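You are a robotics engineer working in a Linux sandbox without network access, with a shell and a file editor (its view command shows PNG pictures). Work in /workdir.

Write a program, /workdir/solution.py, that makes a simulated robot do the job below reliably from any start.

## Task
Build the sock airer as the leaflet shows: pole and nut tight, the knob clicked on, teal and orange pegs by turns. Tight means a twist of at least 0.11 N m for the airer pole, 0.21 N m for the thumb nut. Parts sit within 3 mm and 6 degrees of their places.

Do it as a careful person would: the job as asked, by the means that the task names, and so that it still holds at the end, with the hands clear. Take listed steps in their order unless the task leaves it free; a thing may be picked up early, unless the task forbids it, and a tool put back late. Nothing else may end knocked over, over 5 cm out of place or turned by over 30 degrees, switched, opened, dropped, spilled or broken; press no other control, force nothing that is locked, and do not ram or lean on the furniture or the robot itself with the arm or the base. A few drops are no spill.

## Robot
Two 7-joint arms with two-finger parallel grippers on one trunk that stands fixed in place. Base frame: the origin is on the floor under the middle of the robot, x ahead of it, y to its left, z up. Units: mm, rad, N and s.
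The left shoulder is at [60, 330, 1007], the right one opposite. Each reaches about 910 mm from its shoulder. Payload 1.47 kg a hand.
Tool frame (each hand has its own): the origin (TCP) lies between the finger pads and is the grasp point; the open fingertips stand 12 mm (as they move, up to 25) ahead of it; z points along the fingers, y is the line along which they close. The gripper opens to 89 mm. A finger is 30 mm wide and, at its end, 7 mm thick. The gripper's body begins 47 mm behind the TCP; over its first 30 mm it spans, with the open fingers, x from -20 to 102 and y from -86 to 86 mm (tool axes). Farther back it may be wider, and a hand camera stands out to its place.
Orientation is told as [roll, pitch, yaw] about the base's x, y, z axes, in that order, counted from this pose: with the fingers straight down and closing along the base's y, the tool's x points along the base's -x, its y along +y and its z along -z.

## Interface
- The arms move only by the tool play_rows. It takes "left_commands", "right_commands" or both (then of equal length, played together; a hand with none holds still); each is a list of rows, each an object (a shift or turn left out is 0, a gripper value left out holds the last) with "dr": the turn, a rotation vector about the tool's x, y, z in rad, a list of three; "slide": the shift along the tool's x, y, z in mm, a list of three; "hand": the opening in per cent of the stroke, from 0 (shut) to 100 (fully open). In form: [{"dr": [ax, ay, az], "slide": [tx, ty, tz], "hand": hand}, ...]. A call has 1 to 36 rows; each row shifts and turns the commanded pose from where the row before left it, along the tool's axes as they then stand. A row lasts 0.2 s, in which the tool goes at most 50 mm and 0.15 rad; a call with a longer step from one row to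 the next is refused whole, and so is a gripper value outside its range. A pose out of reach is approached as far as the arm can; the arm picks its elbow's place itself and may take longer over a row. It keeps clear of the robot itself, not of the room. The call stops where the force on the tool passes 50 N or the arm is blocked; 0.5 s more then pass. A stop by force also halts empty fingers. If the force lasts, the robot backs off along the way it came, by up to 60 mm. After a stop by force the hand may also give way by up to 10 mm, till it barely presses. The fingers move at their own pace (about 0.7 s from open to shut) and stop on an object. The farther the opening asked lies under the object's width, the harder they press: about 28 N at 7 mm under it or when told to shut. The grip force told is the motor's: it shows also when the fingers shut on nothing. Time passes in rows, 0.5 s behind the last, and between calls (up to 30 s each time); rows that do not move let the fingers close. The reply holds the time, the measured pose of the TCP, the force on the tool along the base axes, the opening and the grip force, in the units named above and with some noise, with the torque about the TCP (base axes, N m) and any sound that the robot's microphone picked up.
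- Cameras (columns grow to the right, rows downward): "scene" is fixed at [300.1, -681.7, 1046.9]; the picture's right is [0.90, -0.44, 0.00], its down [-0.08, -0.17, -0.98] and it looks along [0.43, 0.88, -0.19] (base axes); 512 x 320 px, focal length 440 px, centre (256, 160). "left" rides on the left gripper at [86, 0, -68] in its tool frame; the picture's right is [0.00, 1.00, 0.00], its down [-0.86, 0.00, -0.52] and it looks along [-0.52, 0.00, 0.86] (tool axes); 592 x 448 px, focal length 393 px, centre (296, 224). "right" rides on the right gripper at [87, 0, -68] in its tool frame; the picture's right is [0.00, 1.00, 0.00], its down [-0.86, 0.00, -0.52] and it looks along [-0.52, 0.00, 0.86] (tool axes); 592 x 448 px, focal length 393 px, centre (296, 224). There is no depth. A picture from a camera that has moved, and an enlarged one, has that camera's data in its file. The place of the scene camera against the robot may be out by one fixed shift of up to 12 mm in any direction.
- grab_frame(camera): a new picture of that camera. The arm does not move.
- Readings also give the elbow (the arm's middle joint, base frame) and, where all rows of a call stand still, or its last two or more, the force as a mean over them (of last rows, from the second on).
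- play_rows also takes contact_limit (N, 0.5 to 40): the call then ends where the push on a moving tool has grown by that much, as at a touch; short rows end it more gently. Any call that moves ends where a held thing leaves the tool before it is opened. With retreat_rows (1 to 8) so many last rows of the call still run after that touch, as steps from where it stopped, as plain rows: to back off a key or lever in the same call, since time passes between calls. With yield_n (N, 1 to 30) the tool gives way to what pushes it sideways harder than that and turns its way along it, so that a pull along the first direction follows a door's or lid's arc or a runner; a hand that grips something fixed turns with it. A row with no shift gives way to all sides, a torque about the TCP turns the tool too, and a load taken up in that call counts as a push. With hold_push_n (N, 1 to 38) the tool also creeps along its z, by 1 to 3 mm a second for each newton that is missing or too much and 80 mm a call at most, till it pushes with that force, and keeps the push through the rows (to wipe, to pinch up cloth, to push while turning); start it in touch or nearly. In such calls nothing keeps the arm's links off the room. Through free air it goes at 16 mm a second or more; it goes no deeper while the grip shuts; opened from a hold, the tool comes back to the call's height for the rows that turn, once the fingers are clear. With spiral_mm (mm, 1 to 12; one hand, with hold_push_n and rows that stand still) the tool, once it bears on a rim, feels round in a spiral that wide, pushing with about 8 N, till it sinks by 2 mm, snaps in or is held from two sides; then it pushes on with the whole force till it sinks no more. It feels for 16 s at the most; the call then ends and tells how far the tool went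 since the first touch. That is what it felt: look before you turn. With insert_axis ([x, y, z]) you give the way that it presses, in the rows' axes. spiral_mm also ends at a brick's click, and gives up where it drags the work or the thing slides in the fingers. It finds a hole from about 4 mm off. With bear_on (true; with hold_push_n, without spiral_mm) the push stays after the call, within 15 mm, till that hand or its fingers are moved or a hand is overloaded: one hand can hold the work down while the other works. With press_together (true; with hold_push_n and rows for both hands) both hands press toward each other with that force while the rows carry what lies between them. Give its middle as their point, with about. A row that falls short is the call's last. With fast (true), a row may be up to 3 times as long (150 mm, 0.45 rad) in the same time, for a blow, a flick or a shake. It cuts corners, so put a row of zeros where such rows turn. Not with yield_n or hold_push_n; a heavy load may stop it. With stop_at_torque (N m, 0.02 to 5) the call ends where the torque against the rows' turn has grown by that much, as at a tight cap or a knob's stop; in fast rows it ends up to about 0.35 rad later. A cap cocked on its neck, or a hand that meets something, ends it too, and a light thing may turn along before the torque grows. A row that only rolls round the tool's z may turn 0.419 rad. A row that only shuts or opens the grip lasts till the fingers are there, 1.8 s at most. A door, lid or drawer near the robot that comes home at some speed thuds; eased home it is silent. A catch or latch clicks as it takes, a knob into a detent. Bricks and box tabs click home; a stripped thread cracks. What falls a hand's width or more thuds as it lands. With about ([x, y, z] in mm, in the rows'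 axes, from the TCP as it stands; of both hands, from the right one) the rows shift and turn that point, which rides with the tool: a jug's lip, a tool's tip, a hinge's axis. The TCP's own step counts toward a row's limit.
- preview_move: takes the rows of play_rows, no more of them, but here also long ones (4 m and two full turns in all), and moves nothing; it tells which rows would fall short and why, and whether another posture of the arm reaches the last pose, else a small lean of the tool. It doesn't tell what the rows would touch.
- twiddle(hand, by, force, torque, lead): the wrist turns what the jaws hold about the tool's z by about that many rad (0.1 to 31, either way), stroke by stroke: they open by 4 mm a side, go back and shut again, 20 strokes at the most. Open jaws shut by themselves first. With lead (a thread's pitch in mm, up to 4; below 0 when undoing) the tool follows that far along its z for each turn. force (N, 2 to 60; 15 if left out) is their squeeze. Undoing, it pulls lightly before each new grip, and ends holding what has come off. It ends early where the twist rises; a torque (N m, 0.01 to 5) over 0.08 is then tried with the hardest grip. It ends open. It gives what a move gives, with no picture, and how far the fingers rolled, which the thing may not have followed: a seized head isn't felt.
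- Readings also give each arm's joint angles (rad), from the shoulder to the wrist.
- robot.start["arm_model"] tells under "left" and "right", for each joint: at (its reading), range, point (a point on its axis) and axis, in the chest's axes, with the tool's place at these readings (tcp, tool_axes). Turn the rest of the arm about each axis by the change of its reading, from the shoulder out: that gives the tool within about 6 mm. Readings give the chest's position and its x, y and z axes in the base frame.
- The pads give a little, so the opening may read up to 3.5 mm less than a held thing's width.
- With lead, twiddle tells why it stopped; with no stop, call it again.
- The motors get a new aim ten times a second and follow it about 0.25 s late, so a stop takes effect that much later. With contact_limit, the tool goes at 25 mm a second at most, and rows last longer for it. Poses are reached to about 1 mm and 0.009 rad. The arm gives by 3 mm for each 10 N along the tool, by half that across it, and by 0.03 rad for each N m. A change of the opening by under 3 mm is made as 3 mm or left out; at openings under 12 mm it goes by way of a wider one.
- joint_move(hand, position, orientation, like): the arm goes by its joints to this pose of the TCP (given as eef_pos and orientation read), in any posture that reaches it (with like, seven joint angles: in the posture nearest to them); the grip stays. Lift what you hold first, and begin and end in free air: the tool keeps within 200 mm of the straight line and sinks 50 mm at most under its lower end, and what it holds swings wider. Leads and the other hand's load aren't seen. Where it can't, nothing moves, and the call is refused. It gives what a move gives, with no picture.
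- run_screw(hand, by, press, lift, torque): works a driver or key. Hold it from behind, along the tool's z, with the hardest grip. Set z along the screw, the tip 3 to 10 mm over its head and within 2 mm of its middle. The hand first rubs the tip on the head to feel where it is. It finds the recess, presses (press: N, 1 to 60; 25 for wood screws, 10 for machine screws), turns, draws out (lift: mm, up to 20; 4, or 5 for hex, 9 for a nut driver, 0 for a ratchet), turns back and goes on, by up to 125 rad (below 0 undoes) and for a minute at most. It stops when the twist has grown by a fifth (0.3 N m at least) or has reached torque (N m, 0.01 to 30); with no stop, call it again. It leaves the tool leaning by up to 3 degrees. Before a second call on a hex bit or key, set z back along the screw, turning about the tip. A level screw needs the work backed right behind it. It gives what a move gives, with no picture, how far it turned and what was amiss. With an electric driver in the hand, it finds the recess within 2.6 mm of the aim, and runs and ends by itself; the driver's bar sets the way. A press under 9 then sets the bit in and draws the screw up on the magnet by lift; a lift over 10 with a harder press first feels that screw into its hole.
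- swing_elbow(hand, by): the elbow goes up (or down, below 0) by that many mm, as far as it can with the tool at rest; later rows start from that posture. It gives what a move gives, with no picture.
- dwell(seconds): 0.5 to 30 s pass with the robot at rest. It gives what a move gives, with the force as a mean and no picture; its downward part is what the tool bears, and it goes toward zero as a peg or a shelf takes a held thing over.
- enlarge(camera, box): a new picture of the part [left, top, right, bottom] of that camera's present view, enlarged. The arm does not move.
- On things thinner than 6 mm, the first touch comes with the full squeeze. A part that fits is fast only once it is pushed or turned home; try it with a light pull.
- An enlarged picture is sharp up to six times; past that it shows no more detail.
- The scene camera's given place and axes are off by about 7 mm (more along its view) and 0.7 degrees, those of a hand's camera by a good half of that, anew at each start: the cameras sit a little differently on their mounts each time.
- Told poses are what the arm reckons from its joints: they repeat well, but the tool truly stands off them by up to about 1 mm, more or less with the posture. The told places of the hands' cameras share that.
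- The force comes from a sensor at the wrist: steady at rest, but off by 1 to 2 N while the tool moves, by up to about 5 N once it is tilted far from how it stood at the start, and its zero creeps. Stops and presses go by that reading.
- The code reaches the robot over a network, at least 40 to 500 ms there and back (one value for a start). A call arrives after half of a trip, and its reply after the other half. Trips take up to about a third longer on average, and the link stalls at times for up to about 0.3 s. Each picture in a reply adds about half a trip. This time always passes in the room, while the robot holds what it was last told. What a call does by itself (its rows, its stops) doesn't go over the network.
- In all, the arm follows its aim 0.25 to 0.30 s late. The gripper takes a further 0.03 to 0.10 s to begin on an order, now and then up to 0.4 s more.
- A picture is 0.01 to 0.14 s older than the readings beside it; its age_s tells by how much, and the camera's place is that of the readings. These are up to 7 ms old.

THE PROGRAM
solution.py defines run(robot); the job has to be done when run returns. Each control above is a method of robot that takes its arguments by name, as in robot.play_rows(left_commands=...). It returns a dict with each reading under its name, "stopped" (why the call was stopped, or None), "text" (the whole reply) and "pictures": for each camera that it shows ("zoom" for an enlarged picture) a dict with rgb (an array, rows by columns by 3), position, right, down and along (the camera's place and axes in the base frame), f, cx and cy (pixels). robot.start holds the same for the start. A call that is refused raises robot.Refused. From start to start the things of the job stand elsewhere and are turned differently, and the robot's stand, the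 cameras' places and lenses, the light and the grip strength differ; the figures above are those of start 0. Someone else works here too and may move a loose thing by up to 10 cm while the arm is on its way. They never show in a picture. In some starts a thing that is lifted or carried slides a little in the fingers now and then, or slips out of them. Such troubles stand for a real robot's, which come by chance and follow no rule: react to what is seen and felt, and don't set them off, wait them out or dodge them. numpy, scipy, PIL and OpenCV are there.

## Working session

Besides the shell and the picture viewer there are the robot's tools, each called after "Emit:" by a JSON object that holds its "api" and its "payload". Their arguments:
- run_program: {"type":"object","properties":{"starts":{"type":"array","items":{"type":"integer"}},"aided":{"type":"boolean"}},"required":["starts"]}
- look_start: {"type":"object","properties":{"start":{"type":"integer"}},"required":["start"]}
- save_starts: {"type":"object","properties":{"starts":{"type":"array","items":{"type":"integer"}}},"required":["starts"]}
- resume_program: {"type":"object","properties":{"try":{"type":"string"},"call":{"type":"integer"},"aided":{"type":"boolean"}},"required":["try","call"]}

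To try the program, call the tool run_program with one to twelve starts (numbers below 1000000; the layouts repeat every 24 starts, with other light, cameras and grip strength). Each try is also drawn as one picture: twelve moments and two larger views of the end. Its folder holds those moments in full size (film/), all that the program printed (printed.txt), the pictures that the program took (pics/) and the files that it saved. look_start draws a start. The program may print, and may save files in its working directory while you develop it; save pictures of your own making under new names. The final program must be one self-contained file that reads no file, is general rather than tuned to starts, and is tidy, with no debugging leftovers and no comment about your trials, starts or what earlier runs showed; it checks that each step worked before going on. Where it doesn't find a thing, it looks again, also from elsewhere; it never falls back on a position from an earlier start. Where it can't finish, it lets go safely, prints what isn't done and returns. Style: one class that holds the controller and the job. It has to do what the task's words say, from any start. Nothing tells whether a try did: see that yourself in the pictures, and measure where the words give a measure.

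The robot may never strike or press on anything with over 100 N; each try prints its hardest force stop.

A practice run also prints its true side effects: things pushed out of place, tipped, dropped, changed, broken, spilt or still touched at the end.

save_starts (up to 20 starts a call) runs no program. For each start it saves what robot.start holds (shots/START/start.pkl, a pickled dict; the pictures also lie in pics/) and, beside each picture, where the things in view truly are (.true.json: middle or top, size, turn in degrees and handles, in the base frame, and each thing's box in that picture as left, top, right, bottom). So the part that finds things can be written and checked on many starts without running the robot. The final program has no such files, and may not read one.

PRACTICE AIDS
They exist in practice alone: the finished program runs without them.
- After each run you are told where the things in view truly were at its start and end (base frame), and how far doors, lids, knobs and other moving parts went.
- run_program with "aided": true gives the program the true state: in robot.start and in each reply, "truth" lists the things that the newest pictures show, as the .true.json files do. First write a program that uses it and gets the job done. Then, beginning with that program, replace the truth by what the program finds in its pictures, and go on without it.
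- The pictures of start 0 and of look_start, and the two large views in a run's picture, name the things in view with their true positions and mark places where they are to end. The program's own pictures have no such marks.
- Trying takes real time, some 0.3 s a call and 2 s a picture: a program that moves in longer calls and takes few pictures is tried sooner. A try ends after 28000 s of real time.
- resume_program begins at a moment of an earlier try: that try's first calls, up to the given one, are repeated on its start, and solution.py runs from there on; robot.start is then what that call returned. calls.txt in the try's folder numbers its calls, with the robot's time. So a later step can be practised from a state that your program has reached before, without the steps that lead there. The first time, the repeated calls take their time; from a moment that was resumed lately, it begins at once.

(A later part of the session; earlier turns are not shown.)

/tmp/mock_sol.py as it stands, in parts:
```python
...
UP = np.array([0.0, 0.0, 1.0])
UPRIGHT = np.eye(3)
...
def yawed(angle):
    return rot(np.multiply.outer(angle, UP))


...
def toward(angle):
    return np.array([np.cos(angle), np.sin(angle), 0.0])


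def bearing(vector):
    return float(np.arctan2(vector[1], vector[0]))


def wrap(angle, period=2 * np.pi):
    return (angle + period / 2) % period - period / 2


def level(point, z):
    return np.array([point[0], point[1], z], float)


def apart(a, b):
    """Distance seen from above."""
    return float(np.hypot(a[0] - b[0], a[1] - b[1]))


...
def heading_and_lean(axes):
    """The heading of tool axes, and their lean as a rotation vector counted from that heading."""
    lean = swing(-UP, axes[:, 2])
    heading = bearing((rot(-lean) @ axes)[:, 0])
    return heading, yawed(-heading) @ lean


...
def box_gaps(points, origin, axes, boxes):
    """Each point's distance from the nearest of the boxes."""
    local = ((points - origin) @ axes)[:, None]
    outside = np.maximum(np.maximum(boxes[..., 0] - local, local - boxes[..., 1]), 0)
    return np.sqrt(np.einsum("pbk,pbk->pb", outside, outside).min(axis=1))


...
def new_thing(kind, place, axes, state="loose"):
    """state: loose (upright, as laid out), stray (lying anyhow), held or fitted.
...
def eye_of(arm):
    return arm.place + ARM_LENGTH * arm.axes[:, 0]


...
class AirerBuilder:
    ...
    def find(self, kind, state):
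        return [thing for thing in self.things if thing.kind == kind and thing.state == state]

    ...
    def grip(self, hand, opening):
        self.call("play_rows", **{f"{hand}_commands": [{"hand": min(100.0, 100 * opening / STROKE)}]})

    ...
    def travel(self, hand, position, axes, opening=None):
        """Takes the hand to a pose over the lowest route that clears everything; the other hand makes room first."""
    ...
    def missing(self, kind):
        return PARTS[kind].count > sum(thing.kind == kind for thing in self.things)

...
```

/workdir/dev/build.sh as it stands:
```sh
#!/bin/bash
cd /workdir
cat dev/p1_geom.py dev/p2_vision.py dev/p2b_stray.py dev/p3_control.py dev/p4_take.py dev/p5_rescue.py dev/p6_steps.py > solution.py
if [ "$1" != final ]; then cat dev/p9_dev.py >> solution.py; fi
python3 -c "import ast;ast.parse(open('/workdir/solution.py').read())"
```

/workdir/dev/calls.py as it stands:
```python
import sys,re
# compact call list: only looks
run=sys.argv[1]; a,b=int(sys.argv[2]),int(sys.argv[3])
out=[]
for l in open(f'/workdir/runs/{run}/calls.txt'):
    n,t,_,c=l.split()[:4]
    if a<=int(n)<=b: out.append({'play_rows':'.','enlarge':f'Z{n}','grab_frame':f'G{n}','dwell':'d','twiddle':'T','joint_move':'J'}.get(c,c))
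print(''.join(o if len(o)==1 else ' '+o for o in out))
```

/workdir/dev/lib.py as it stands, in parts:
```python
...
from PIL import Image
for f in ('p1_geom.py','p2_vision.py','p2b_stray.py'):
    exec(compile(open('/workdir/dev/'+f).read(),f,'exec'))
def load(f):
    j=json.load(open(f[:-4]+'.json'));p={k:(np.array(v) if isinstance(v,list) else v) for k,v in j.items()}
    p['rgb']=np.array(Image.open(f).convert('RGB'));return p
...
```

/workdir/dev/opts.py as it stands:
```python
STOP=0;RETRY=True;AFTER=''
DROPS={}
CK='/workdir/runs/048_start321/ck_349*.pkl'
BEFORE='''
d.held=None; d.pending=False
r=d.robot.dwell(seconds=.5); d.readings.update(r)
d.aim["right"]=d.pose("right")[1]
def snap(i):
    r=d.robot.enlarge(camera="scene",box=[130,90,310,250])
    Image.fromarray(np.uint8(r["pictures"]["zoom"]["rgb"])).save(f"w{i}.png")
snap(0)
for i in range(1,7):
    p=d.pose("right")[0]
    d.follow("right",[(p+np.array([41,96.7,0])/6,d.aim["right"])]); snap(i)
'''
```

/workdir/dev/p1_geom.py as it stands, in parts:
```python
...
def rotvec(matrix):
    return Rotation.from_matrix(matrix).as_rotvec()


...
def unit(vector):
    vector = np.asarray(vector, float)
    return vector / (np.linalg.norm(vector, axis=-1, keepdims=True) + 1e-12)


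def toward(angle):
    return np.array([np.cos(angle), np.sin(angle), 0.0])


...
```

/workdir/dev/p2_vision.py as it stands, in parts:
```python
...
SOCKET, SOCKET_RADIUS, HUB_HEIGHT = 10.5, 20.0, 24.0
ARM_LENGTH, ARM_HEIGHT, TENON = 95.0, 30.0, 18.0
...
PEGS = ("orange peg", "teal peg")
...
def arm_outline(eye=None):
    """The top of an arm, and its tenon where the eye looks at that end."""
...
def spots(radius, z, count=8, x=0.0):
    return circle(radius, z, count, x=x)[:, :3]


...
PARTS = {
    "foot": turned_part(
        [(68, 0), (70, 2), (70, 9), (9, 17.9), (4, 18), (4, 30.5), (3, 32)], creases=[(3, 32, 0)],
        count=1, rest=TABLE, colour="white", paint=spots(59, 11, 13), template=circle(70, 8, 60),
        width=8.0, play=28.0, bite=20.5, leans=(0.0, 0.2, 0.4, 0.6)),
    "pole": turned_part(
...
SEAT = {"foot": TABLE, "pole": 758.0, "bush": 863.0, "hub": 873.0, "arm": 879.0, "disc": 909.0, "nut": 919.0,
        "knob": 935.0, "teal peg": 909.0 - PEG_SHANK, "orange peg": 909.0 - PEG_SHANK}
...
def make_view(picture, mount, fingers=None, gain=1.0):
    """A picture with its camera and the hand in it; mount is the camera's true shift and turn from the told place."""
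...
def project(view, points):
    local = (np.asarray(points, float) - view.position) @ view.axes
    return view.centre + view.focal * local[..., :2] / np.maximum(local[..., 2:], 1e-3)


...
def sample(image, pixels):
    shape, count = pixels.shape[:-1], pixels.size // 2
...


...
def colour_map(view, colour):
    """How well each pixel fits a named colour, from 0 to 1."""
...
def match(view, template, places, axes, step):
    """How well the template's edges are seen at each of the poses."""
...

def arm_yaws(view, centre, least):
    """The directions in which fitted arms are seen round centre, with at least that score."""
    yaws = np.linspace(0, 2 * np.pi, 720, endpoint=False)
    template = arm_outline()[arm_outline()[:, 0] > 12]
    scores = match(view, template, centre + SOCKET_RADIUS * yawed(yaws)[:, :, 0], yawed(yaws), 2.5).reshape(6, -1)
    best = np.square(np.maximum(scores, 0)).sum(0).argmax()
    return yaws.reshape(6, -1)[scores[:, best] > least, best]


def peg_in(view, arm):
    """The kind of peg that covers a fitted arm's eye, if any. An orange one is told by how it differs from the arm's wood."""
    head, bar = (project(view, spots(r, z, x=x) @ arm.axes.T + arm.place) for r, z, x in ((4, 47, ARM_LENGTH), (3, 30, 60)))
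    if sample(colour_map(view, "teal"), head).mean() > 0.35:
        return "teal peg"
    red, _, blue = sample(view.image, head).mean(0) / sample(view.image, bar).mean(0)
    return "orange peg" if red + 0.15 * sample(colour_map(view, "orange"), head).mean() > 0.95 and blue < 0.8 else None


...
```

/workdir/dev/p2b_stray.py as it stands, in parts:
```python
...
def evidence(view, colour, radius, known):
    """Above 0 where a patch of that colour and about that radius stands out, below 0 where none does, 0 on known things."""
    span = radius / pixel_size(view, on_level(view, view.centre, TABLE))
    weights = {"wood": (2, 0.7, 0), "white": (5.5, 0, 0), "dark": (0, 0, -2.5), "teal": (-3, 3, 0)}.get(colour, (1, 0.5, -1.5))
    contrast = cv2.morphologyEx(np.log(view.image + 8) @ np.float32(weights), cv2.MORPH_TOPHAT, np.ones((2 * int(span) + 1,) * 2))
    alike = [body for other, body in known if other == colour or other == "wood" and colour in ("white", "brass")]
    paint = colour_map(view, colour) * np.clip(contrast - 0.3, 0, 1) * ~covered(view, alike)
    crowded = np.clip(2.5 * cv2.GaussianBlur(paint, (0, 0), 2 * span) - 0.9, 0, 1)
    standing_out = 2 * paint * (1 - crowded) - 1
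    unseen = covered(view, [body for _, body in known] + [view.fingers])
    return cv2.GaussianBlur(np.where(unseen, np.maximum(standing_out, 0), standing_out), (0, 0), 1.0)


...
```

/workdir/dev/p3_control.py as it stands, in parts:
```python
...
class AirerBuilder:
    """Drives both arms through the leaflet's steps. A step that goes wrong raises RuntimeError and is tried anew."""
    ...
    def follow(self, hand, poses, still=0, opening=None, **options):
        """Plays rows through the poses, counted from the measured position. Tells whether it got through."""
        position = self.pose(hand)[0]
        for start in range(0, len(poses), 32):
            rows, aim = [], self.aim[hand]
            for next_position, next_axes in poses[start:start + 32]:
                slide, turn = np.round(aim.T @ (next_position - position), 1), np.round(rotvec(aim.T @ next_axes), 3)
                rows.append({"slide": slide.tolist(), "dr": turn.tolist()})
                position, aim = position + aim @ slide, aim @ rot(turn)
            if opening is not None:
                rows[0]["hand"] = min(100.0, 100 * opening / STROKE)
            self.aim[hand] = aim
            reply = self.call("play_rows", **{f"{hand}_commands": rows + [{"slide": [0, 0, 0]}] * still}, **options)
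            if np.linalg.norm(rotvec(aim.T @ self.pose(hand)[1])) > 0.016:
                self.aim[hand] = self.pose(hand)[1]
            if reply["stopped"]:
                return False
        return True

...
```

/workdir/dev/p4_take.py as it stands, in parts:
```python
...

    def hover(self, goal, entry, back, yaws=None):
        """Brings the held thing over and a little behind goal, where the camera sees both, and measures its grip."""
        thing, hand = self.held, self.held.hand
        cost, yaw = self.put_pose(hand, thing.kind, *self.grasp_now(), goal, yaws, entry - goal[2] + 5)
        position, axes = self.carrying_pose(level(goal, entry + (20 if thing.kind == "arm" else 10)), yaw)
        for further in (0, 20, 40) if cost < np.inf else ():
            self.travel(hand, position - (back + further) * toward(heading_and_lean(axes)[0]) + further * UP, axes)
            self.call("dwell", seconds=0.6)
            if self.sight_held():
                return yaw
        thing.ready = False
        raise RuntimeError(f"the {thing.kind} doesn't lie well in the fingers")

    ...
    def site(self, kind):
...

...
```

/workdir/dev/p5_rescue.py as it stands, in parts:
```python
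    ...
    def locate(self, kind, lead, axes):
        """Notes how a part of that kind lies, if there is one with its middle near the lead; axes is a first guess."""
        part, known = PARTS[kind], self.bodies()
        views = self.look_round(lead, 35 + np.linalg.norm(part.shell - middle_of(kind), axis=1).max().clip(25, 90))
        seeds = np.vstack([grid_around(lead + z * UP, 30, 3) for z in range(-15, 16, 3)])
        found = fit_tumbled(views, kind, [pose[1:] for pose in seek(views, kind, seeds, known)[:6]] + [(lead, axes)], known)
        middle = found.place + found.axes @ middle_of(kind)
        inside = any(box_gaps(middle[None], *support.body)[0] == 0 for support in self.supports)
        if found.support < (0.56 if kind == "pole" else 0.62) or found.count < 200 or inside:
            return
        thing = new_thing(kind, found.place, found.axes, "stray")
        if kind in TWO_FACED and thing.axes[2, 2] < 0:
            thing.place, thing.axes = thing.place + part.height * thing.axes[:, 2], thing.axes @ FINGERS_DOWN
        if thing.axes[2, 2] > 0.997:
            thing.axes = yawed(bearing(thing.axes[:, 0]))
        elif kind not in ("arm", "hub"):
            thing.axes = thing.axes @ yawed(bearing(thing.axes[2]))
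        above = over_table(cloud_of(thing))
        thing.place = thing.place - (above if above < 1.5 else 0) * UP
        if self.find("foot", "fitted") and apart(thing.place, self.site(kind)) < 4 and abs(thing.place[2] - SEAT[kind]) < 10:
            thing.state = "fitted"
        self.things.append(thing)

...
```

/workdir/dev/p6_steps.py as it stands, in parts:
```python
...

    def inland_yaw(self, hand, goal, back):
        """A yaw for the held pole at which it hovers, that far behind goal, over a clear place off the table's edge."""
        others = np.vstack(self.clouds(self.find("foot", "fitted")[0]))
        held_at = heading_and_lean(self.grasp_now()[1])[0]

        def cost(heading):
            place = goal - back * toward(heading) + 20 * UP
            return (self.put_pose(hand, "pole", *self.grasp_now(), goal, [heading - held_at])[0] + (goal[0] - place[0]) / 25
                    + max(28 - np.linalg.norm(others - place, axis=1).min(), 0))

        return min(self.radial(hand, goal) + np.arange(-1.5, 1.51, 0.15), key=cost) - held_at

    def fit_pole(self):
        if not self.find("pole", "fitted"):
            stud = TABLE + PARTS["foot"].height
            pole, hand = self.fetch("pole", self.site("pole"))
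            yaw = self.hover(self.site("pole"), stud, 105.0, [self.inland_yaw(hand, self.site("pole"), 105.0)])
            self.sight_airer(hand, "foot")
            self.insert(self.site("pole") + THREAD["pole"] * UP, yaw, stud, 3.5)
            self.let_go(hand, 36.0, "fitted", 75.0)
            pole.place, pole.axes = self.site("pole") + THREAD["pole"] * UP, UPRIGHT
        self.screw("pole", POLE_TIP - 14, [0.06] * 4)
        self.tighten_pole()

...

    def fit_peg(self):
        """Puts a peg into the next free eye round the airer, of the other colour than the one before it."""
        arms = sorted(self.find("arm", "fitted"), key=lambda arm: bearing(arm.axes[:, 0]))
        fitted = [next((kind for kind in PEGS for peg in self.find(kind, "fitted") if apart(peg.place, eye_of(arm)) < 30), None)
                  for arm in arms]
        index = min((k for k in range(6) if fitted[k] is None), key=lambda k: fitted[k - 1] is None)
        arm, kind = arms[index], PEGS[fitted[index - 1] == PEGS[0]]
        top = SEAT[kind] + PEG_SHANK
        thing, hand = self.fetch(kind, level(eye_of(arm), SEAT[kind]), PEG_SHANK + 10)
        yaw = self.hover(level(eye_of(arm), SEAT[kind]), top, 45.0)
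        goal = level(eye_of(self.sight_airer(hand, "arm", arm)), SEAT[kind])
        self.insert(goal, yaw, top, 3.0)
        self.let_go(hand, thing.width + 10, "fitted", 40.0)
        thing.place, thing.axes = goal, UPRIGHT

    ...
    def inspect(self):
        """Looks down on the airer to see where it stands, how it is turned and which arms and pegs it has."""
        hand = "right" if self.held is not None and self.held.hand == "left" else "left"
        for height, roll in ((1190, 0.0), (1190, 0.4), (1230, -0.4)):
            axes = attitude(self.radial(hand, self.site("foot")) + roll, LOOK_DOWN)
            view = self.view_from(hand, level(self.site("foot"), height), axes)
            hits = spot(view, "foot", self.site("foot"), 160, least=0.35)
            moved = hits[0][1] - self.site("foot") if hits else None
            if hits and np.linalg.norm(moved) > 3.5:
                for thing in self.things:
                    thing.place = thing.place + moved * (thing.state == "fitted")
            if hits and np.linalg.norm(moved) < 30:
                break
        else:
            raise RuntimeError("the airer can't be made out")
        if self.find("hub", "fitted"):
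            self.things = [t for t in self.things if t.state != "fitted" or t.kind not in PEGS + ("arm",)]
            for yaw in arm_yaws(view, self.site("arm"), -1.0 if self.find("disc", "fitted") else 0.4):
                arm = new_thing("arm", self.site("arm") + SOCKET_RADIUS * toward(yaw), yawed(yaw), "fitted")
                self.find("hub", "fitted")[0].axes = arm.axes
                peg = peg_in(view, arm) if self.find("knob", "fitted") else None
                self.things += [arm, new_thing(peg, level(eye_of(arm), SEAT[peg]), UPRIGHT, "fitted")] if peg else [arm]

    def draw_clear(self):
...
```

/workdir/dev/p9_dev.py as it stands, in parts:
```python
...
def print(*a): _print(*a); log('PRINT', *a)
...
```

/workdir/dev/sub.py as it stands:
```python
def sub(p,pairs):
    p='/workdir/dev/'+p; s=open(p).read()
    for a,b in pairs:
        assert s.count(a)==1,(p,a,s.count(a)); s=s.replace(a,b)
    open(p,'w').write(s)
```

```bash
cd /workdir && cat > /tmp/e.py <<'EOF'
exec(open('/workdir/dev/sub.py').read())
sub('p2_vision.py',[('''def peg_in(view, arm):
    """The kind of peg that covers a fitted arm's eye, if any. An orange one is told by how it differs from the arm's wood."""
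    head, bar = (project(view, spots(r, z, x=x) @ arm.axes.T + arm.place) for r, z, x in ((4, 47, ARM_LENGTH), (3, 30, 60)))
    if sample(colour_map(view, "teal"), head).mean() > 0.35:
        return "teal peg"
    red, _, blue = sample(view.image, head).mean(0) / sample(view.image, bar).mean(0)
    return "orange peg" if red + 0.15 * sample(colour_map(view, "orange"), head).mean() > 0.95 and blue < 0.8 else None
''','''def peg_in(view, arm, kind, expected):
    """Whether a peg of that kind covers a fitted arm's eye. An orange one is told by how it differs from the arm's wood.

    Glare bleaches a head, so less is asked of a peg that is expected there.
    """
    head, bar = (project(view, spots(r, z, x=x) @ arm.axes.T + arm.place) for r, z, x in ((4, 47, ARM_LENGTH), (3, 30, 60)))
    painted = sample(colour_map(view, PARTS[kind].colour), head).mean()
    if kind == "teal peg":
        return painted > (0.1 if expected else 0.35)
    red, _, blue = sample(view.image, head).mean(0) / sample(view.image, bar).mean(0)
    return red + 0.15 * painted > (0.8 if expected else 0.95) and (expected or blue < 0.75)
''')])
sub('p2b_stray.py',[('''    alike = [body for other, body in known if other == colour or other == "wood" and colour in ("white", "brass")]
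''','''    mistaken = {"white": ("wood",), "brass": ("wood",), "wood": ("teal", "orange")}.get(colour, ())
    alike = [body for other, body in known if other == colour or other in mistaken]
''')])
sub('p5_rescue.py',[('''        inside = any(box_gaps(middle[None], *support.body)[0] == 0 for support in self.supports)
        if found.support < (0.56 if kind == "pole" else 0.62) or found.count < 200 or inside:
            return
''','''        taken = [(t.place, t.axes, PARTS[t.kind].boxes) for t in self.things if t.state != "fitted"]
        inside = any(box_gaps(middle[None], *body)[0] == 0 for body in taken + [support.body for support in self.supports])
        if found.support < (0.56 if kind == "pole" else 0.62) or found.count < 200 or inside:
            return
'''),('''        if self.find("foot", "fitted") and apart(thing.place, self.site(kind)) < 4 and abs(thing.place[2] - SEAT[kind]) < 10:
            thing.state = "fitted"
''','''        seats = map(eye_of, self.find("arm", "fitted")) if kind in PEGS else (foot.place for foot in self.find("foot", "fitted"))
        if any(apart(thing.place, seat) < 6 for seat in seats) and abs(thing.place[2] - SEAT[kind]) < 10:
            thing.state = "fitted"
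''')])
sub('p4_take.py',[('''    def hover(self, goal, entry, back, yaws=None):
        """Brings the held thing over and a little behind goal, where the camera sees both, and measures its grip."""
''','''    def hover(self, goal, entry, back, yaws=None, aside=0.0):
        """Brings the held thing over goal, but so far back and aside that the camera sees both, and measures its grip."""
'''),('''            self.travel(hand, position - (back + further) * toward(heading_and_lean(axes)[0]) + further * UP, axes)
''','''            self.travel(hand, position + yawed(heading_and_lean(axes)[0]) @ [-back - further, -aside, further], axes)
''')])
s=open('/workdir/dev/p6_steps.py').read()
a=s.index('    def inland_yaw'); b=s.index('    def fit_pole')
open('/workdir/dev/p6_steps.py','w').write(s[:a]+s[b:])
sub('p6_steps.py',[('''stud, 105.0, [self.inland_yaw(hand, self.site("pole"), 105.0)])''','''stud, 10.0, aside=100.0)'''),
('''    def fit_peg(self):
''','''    def peg_at(self, arm):
        """The kind of peg that is known to sit in an arm's eye, if any."""
        return next((kind for kind in PEGS for peg in self.find(kind, "fitted") if apart(peg.place, eye_of(arm)) < 40), None)

    def fit_peg(self):
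'''),('''        fitted = [next((kind for kind in PEGS for peg in self.find(kind, "fitted") if apart(peg.place, eye_of(arm)) < 30), None)
                  for arm in arms]
''','''        fitted = [self.peg_at(arm) for arm in arms]
'''),('''            self.things = [t for t in self.things if t.state != "fitted" or t.kind not in PEGS + ("arm",)]
            for yaw in arm_yaws(view, self.site("arm"), -1.0 if self.find("disc", "fitted") else 0.4):
                arm = new_thing("arm", self.site("arm") + SOCKET_RADIUS * toward(yaw), yawed(yaw), "fitted")
                self.find("hub", "fitted")[0].axes = arm.axes
                peg = peg_in(view, arm) if self.find("knob", "fitted") else None
                self.things += [arm, new_thing(peg, level(eye_of(arm), SEAT[peg]), UPRIGHT, "fitted")] if peg else [arm]
''','''            arms = [new_thing("arm", self.site("arm") + SOCKET_RADIUS * toward(yaw), yawed(yaw), "fitted")
                    for yaw in arm_yaws(view, self.site("arm"), -1.0 if self.find("disc", "fitted") else 0.4)]
            pegs = [new_thing(kind, level(eye_of(arm), SEAT[kind]), UPRIGHT, "fitted") for arm, kind in product(arms, PEGS)
                    if self.peg_at(arm) == kind or self.peg_at(arm) is None and self.missing(kind) and self.find("knob", "fitted")
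                    if peg_in(view, arm, kind, self.peg_at(arm) == kind)]
            self.things = [t for t in self.things if t.state != "fitted" or t.kind not in PEGS + ("arm",)] + arms + pegs
            if arms:
                self.find("hub", "fitted")[0].axes = arms[0].axes
''')])
EOF
python3 /tmp/e.py && dev/build.sh && sed -n 1,40p dev/tsite.py; python3 dev/tsurv.py 048 2>&1 | tail -12
```

```text
import sys
args=sys.argv[1:]; sys.argv=sys.argv[:1]
exec(open('/workdir/dev/mock.py').read())
from multiprocessing import Pool
LAY=pickle.load(open('/workdir/dev/layouts.pkl','rb')); LAY[7]=[(k,np.array([866.,-130,748]) if k=='pole' else p,a) for k,p,a in LAY[7]]
def peril0(places):
    reach = 40 + 0.5 * (places[1:, 2] - TABLE)
    return np.linalg.norm(np.diff(places, axis=0), axis=1) @ np.exp((TABLE_EDGE - places[1:, 0]) / reach) / 100
class M(Mock):
    def follow(s,hand,poses,still=0,opening=None,**k):
        if k.get('contact_limit')==8.: s.notes.append('TIGHT')
        if s.held is not None and s.held.hand==hand and poses:
            if s.held.state=='held' and 'contact_limit' not in k: s.risk[s.held.kind[-3:]]+=peril0(np.array([s.held.place]+[p+a@s.held.offset for p,a in poses]))
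        return super().follow(hand,poses,still,opening,**k)
    def take(s,hand,thing,lean):
        c=s.pick_pose(hand,thing,lean)[0]; s.hands+=hand[0]
        if c>15: s.notes.append(f'pick {thing.kind[-4:]}{hand[0]}{lean}:{c:.0f}')
        super().take(hand,thing,lean)
    def insert(s,goal,yaw,entry,slack=1.5):
        h=s.held.hand; sp=s.spare(h,*s.carrying_pose(level(goal,entry+4),yaw)); c=s.put_pose(h,s.held.kind,*s.grasp_now(),goal,[yaw],entry-goal[2]+5)[0]
        if sp<20 or c>23: s.notes.append(f'put {s.held.kind[-4:]}{h[0]} sp{sp:.0f} c{c:.0f}')
        super().insert(goal,yaw,entry,slack)
    def sight_held(s):
        if s.held.kind=='pole': s.notes.append(f'hover{s.held.place[:2].round().astype(int)}')
        return super().sight_held()
    def snatch(s,*a): s.notes.append('SNATCH'); return super().snatch(*a)
    def inspect(s): pass
    def screw(s,kind,*a): s.find(kind,'fitted')[0].place=s.site(kind)
    def tighten_pole(s): pass
    def fit_knob(s): s.thread_on('knob','nut',5.)
    def let_go(s,hand,*a,**k): AirerBuilder.let_go(s,hand,*a,**k)
def one(k):
    d=M(Robot()); d.out=[]; d.notes=[]; d.hands=''; d.risk=Counter(); t=time.process_time()
    for h in HANDS: d.unwind(h)
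    d.things=[new_thing(*t) for t in LAY[k]]; d.supports=supports_under(d.things)
    try:
        for name,step in d.steps()[1:]: step()
    except Exception as e: d.notes.append('FAIL '+name+' '+repr(e))
    return f"{k} {d.site('foot')[:2].round().astype(int)} {d.hands} cpu{time.process_time()-t:.0f} {' | '.join(d.notes)}",d.risk
tot=Counter(); ks=[int(a) for a in args] or sorted(LAY)
048_start300 x1.0 tab=123 foot:1.25/0.00 pole:1.07/0.00 bush:1.03/0.49 hub:1.12/0.00 arm:0.90/0.46 disc:1.12/0.00 nut:1.08/0.00 knob:1.19/0.00 teal:0.70/0.00 oran:1.00/0.00
048_start301 x1.0 tab=192 foot:1.26/0.00 pole:1.06/0.52 bush:0.93/0.00 hub:1.06/0.00 arm:0.85/0.00 disc:1.12/0.54 nut:1.09/0.75! knob:1.09/0.00 teal:0.00/0.00! oran:0.77/0.00
048_start304 x1.0 tab=146 foot:1.27/0.00 pole:1.07/0.55 bush:0.96/0.48 hub:1.07/0.00 arm:0.88/0.49 disc:1.12/0.00 nut:1.08/0.51 knob:1.09/0.00 teal:0.79/0.00 oran:1.05/0.59
048_start311 x1.0 tab=108 foot:1.25/0.00 pole:1.07/0.00 bush:1.02/0.00 hub:1.13/0.00 arm:0.87/0.54 disc:1.27/0.00 nut:1.11/0.46 knob:1.17/0.00 teal:0.78/0.00 oran:0.93/0.53
048_start314 x1.0 tab=129 foot:1.15/0.00 pole:0.91/0.63! bush:0.97/0.00 hub:0.98/0.00 arm:0.89/0.00 disc:1.12/0.00 nut:1.18/0.49 knob:1.10/0.00 teal:1.03/0.00 oran:0.97/0.00
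048_start321 x1.0 tab=146 foot:1.23/0.00 pole:0.91/0.70! bush:0.92/0.50 hub:1.00/0.00 arm:0.88/0.45 disc:1.34/0.54 nut:1.22/0.54 knob:1.23/0.00 teal:1.02/0.00 oran:1.00/0.00
```

```bash
cd /workdir && grep -n "STOCK\|PRINT\|SEARCH\|LOC" runs/048_start301/log.txt | head -24 | cut -c1-420; python3 dev/calls.py 048_start301 0 16; (python3 dev/tsite.py 2>&1 | cut -c1-200 | tail -26)
```

```text
10:   STOCK [] [('foot', 704, 180), ('disc', 858, -60), ('teal', 670, -178), ('nut', 612, -54), ('knob', 686, -34), ('pole', 806, -180), ('hub', 622, 18), ('oran', 672, -138), ('teal', 632, -136), ('arm', 564, 448), ('oran', 668, -218), ('bush', 830, -118), ('arm', 682, 490), ('arm', 642, 476), ('arm', 760, 518), ('arm', 604, 462), ('arm', 722, 504), ('oran', 630, -180)] missing ['teal peg']
12:   STOCK [] [('foot', 704, 180), ('teal', 670, -178), ('nut', 612, -54), ('knob', 686, -34), ('disc', 858, -60), ('hub', 622, 18), ('pole', 806, -180), ('oran', 672, -138), ('teal', 632, -136), ('oran', 666, -218), ('bush', 830, -118), ('arm', 564, 448), ('teal', 626, -216), ('oran', 628, -176), ('arm', 682, 490), ('arm', 642, 476), ('arm', 760, 518), ('arm', 604, 462), ('arm', 722, 504)] missing []
44:   STOCK [] [('foot', 702, 184), ('disc', 854, -58), ('knob', 684, -30), ('teal', 668, -176), ('pole', 802, -176), ('nut', 610, -50), ('hub', 622, 20), ('oran', 670, -136), ('teal', 630, -132), ('bush', 828, -116), ('arm', 756, 520), ('arm', 598, 462), ('arm', 680, 492), ('arm', 640, 478), ('arm', 720, 506), ('oran', 666, -216), ('oran', 628, -174), ('arm', 562, 446)] missing ['teal peg']
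46:   STOCK [] [('foot', 702, 184), ('teal', 668, -176), ('knob', 684, -30), ('disc', 854, -58), ('nut', 610, -50), ('hub', 622, 20), ('pole', 802, -176), ('oran', 670, -136), ('oran', 666, -216), ('teal', 630, -132), ('bush', 828, -116), ('oran', 628, -172), ('teal', 626, -212), ('arm', 756, 520), ('arm', 598, 462), ('arm', 680, 492), ('arm', 640, 478), ('arm', 720, 506), ('arm', 562, 446)] missing []
274:PRINT Setback while trying to fit the arms: no loose arm is to be seen.
285:   STOCK [] [('knob', 684, -30), ('disc', 854, -56), ('teal', 668, -176), ('nut', 610, -52), ('teal', 632, -132), ('oran', 670, -136), ('oran', 666, -216), ('oran', 628, -176)] missing ['teal peg']
287:   STOCK [] [('knob', 684, -30), ('teal', 668, -176), ('nut', 610, -52), ('teal', 632, -132), ('oran', 666, -214), ('disc', 854, -56), ('oran', 670, -136), ('oran', 628, -172), ('teal', 626, -212)] missing []
495:PRINT Setback while trying to fit the pegs: no loose orange peg is to be seen.
506:   STOCK [] [] missing ['orange peg']
508:   STOCK [] [] missing ['orange peg']
510:   STOCK [] [] missing ['orange peg']
514:   STOCK [] [] missing ['orange peg']
516:   STOCK [] [] missing ['orange peg']
517:   SEARCH orange peg []
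526:   LOC #538 orange peg sup=0.41/205 at [636.9 195.7 743.3] tilt=52 low=739.8
539:   LOC #558 orange peg sup=0.05/218 at [679.2 199.5 842.2] tilt=172 low=768.3
549:   LOC #575 orange peg sup=0.31/167 at [657.2 205.4 867.4] tilt=123 low=821.2
560:   LOC #593 orange peg sup=0.23/168 at [629.2 206.5 881. ] tilt=171 low=807.1
568:   LOC #608 orange peg sup=0.42/36 at [656.8 171.5 810. ] tilt=2 low=809.8
576:   LOC #623 orange peg sup=0.81/36 at [685.2 123.9 746.1] tilt=86 low=740.7
577:PRINT Setback while trying to fit the pegs: no loose orange peg is to be seen.
591:   STOCK [] [] missing ['orange peg']
593:   STOCK [] [] missing ['orange peg']
595:   STOCK [] [] missing ['orange peg']
JJ. G4. G6.. G9. G11. G13.d Z16
0 [660 180] llrrlllllllrlllrllll cpu37 hover[717  97]
1 [660 190] lrrlllllllrrlrlllll cpu35 hover[718 108]
2 [660 190] lrrlllllllrrlrrlllr cpu33 hover[718 108]
3 [660 190] llrrlllllllrrllrllll cpu34 hover[718 108]
4 [660 190] lrrlllllllrlllrlllr cpu30 hover[718 108]
5 [660 190] llrrlllllllrllrlllll cpu37 hover[718 108]
6 [660 190] llrrlllllllrrlrlllll cpu34 hover[718 108]
7 [660 190] lrrlllllllrlllrllll cpu36 hover[718 108]
8 [660 190] llrrlllllllrrlrrlllr cpu31 hover[718 108]
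9 [660 200] llrrlllllllrllrlllll cpu38 hover[719 118]
10 [660 190] lrrlllllllrlllrrlll cpu31 hover[718 108]
11 [660 170] llrrlllllllrllrrllll cpu40 hover[716  87]
12 [660 190] lrrlllllllrrlrlllll cpu32 hover[718 108]
13 [660 190] lrrlllllllrlllrllll cpu34 hover[718 108]
14 [660 190] lrrrllllllrrlrrlllr cpu33 hover[718 108]
15 [660 190] llrrlllllllrllrlllll cpu36 hover[718 108]
16 [660 180] lrrlllllllrllrlllll cpu36 hover[717  97]
17 [660 190] llrrlllllllrrlrlllll cpu34 hover[718 108]
18 [660 190] lrrlllllllrrlrlllll cpu30 hover[718 108]
19 [660 190] lrrlllllllrrllrlllr cpu31 hover[718 108]
20 [660 200] lrrlllllllrllrlllll cpu39 hover[719 119]
21 [660 190] lrrlllllllrrllrllll cpu33 hover[718 108]
22 [660 190] lrrlllllllrllrlrlll cpu36 hover[718 108]
{'nut': 2.01, 'oot': 0.01, 'ole': 0.12, 'ush': 0.69, 'hub': 1.27, 'arm': 6.44, 'isc': 1.05, 'nob': 1.74, 'peg': 8.6}
```

```bash
cd /workdir && sed -n 272,275p runs/048_start301/log.txt | cut -c1-200; cat > /tmp/t.py <<'EOF'
import sys; sys.argv=sys.argv[:1]
exec(open('/workdir/dev/lib.py').read())
import pickle
data=pickle.load(open('/tmp/insp.pkl','rb'))
for boost in (1,1.5):
  A=[];B=[]
  for lab,(p,g,c,ys,f) in data:
    if lab!='empty': continue
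    v=make_view({**p,'rgb':np.clip(p['rgb']*float(boost),0,255)},np.zeros(6),None,max(1,g/boost))
    t=arm_outline()[arm_outline()[:,0]>12]
    sc=lambda y: match(v,t,c+20*yawed(y)[:,:,0],yawed(y),2.5)
    A+=list(sc(ys)); B+=list(sc(np.concatenate([ys+d for d in (.3,.52,.75)])))
  print(boost,np.percentile(A,[0,2,10,50]).round(2),np.percentile(B,[50,90,98,100]).round(2))
EOF
python3 /tmp/t.py;  python3 dev/calls.py 048_start301 275 300
```

```text
#279 t=818.7 r1.2 play_5 l p=[622.0, 196.4, 1086.5] F=[-0.6, -0.1, 0.1] T=[0.01, -0.08, 0.04] w=88.9/0 q=[-0.3 -0.1 0.5 2.0 0.0 0.7 -0.0]   
   INSPECT [660.67 188.9  740.  ] [('arm', 18), ('arm', 78), ('arm', -162), ('arm', -102), ('arm', -42)]
PRINT Setback while trying to fit the arms: no loose arm is to be seen.
CHECK step 5 call 281
1 [0.38 0.49 0.59 0.77] [-0.03  0.01  0.04  0.43]
1.5 [0.01 0.09 0.36 0.7 ] [-0.03  0.01  0.05  0.38]
..d.. G280d.. G284. G286. G288.. G291. G293. G295d. Z298..
```

```bash
cd /workdir && cat > /tmp/e.py <<'EOF'
exec(open('/workdir/dev/sub.py').read())
sub('p2_vision.py',[('''def arm_yaws(view, centre, least):
    """The directions in which fitted arms are seen round centre, with at least that score."""
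''','''def arm_yaws(view, centre, known):
    """The directions in which fitted arms are seen round centre; less is asked of those near the known directions."""
'''),('''    return yaws.reshape(6, -1)[scores[:, best] > least, best]
''','''    return [yaw for yaw, score in zip(yaws.reshape(6, -1)[:, best], scores[:, best])
            if score > (0.4 if all(abs(wrap(yaw - old)) > 0.4 for old in known) else 0.12)]
''')])
sub('p6_steps.py',[('''            arms = [new_thing("arm", self.site("arm") + SOCKET_RADIUS * toward(yaw), yawed(yaw), "fitted")
                    for yaw in arm_yaws(view, self.site("arm"), -1.0 if self.find("disc", "fitted") else 0.4)]
''','''            yaws = arm_yaws(view, self.site("arm"), [bearing(arm.axes[:, 0]) for arm in self.find("arm", "fitted")])
            if self.find("disc", "fitted"):
                yaws = yaws[0] + np.arange(6) * np.pi / 3
            arms = [new_thing("arm", self.site("arm") + SOCKET_RADIUS * toward(yaw), yawed(yaw), "fitted") for yaw in yaws]
''')])
EOF
python3 /tmp/e.py && dev/build.sh && sed -n '/def inspect/,/def draw_clear/p' dev/p6_steps.py; grep -n "row 1 steps" -r runs/047_start300/printed.txt; sed -n 1,12p runs/047_start300/printed.txt | cut -c1-250
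```

```text
    def inspect(self):
        """Looks down on the airer to see where it stands, how it is turned and which arms and pegs it has."""
        hand = "right" if self.held is not None and self.held.hand == "left" else "left"
        for height, roll in ((1190, 0.0), (1190, 0.4), (1230, -0.4)):
            axes = attitude(self.radial(hand, self.site("foot")) + roll, LOOK_DOWN)
            view = self.view_from(hand, level(self.site("foot"), height), axes)
            hits = spot(view, "foot", self.site("foot"), 160, least=0.35)
            moved = hits[0][1] - self.site("foot") if hits else None
            if hits and np.linalg.norm(moved) > 3.5:
                for thing in self.things:
                    thing.place = thing.place + moved * (thing.state == "fitted")
            if hits and np.linalg.norm(moved) < 30:
                break
        else:
            raise RuntimeError("the airer can't be made out")
        if self.find("hub", "fitted"):
            yaws = arm_yaws(view, self.site("arm"), [bearing(arm.axes[:, 0]) for arm in self.find("arm", "fitted")])
            if self.find("disc", "fitted"):
                yaws = yaws[0] + np.arange(6) * np.pi / 3
            arms = [new_thing("arm", self.site("arm") + SOCKET_RADIUS * toward(yaw), yawed(yaw), "fitted") for yaw in yaws]
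            pegs = [new_thing(kind, level(eye_of(arm), SEAT[kind]), UPRIGHT, "fitted") for arm, kind in product(arms, PEGS)
                    if self.peg_at(arm) == kind or self.peg_at(arm) is None and self.missing(kind) and self.find("knob", "fitted")
                    if peg_in(view, arm, kind, self.peg_at(arm) == kind)]
            self.things = [t for t in self.things if t.state != "fitted" or t.kind not in PEGS + ("arm",)] + arms + pegs
            if arms:
                self.find("hub", "fitted")[0].axes = arms[0].axes

    def draw_clear(self):
2:Setback while trying to click on the knob: row 1 steps farther than a row can; nothing moved.
Setback while trying to click on the knob: the knob slipped out of the fingers.
Setback while trying to click on the knob: row 1 steps farther than a row can; nothing moved.
Setback while trying to click on the knob: no loose knob is to be seen.
Setback while trying to click on the knob: no loose knob is to be seen.
The sock airer is built.
```

```bash
cd /workdir && cat > /tmp/e.py <<'EOF'
exec(open('/workdir/dev/sub.py').read())
sub('p6_steps.py',[('''            if self.find("disc", "fitted"):
                yaws''','''            if yaws and self.find("disc", "fitted"):
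                yaws''')])
sub('p1_geom.py',[('''def toward(angle):''','''def capped(vector, length):
    return unit(vector) * min(np.linalg.norm(vector), length)


def toward(angle):''')])
sub('p3_control.py',[('''                slide, turn = np.round(aim.T @ (next_position - position), 1), np.round(rotvec(aim.T @ next_axes), 3)
''','''                slide = np.round(capped(aim.T @ (next_position - position), 48.0), 1)
                turn = np.round(capped(rotvec(aim.T @ next_axes), 0.145), 3)
''')])
EOF
python3 /tmp/e.py && printf "STOP=99;RETRY=True;AFTER=''\nDROPS={}\n" > dev/opts.py && dev/build.sh && cat > /tmp/t.py <<'EOF'
import sys; sys.argv=sys.argv[:1]
exec(open('/workdir/dev/lib.py').read())
import pickle
data=pickle.load(open('/tmp/insp.pkl','rb'))
for lab,(p,g,c,ys,f) in data:
    v=make_view(p,np.zeros(6),None,g)
    d=AirerBuilder.__new__(AirerBuilder); d.held=None; d.shoulder={'left':np.array([60,330,1007.])}
    d.view_from=lambda *a: v
    d.things=[new_thing(k,level(c,SEAT[k]),UPRIGHT,'fitted') for k in (['foot','hub']+(['disc','knob'] if lab=='peg' else ['knob']))]
    arms=[new_thing('arm',c+20*toward(y),yawed(y),'fitted') for y in ys]; d.things+=arms
    if lab=='peg':
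        first=[peg_in(v,a,'teal peg',False) for a in arms][0]
        d.things+=[new_thing(PEGS[(k+first)%2],level(eye_of(a),852),UPRIGHT,'fitted') for k,a in enumerate(arms)]
    d.inspect()
    print(lab[0]+str(len(d.find('arm','fitted')))+str(len(d.find('teal peg','fitted')))+str(len(d.find('orange peg','fitted'))),end=' ')
EOF
python3 /tmp/t.py
```

```text
Traceback (most recent call last):
  File "/tmp/t.py", line 7, in <module>
    d=AirerBuilder.__new__(AirerBuilder); d.held=None; d.shoulder={'left':np.array([60,330,1007.])}
      ^^^^^^^^^^^^
NameError: name 'AirerBuilder' is not defined
```

```bash
cd /workdir && sed -i "s#^exec(open('/workdir/dev/lib.py').read())#exec(open('/workdir/dev/mock.py').read())#" /tmp/t.py && python3 /tmp/t.py 2>&1 | tail -5; echo
```

```text
e600 e600 e600 p633 e600 e600 p633 e600 p633 e600 p633 e600 p633 e600 p633 e600 e600 p633 e600 p633 e600 p633 e600 p633 e600 p633 e600 p633 e600 p633 e600 p633 e600 p633 e600 e600 p633 
```

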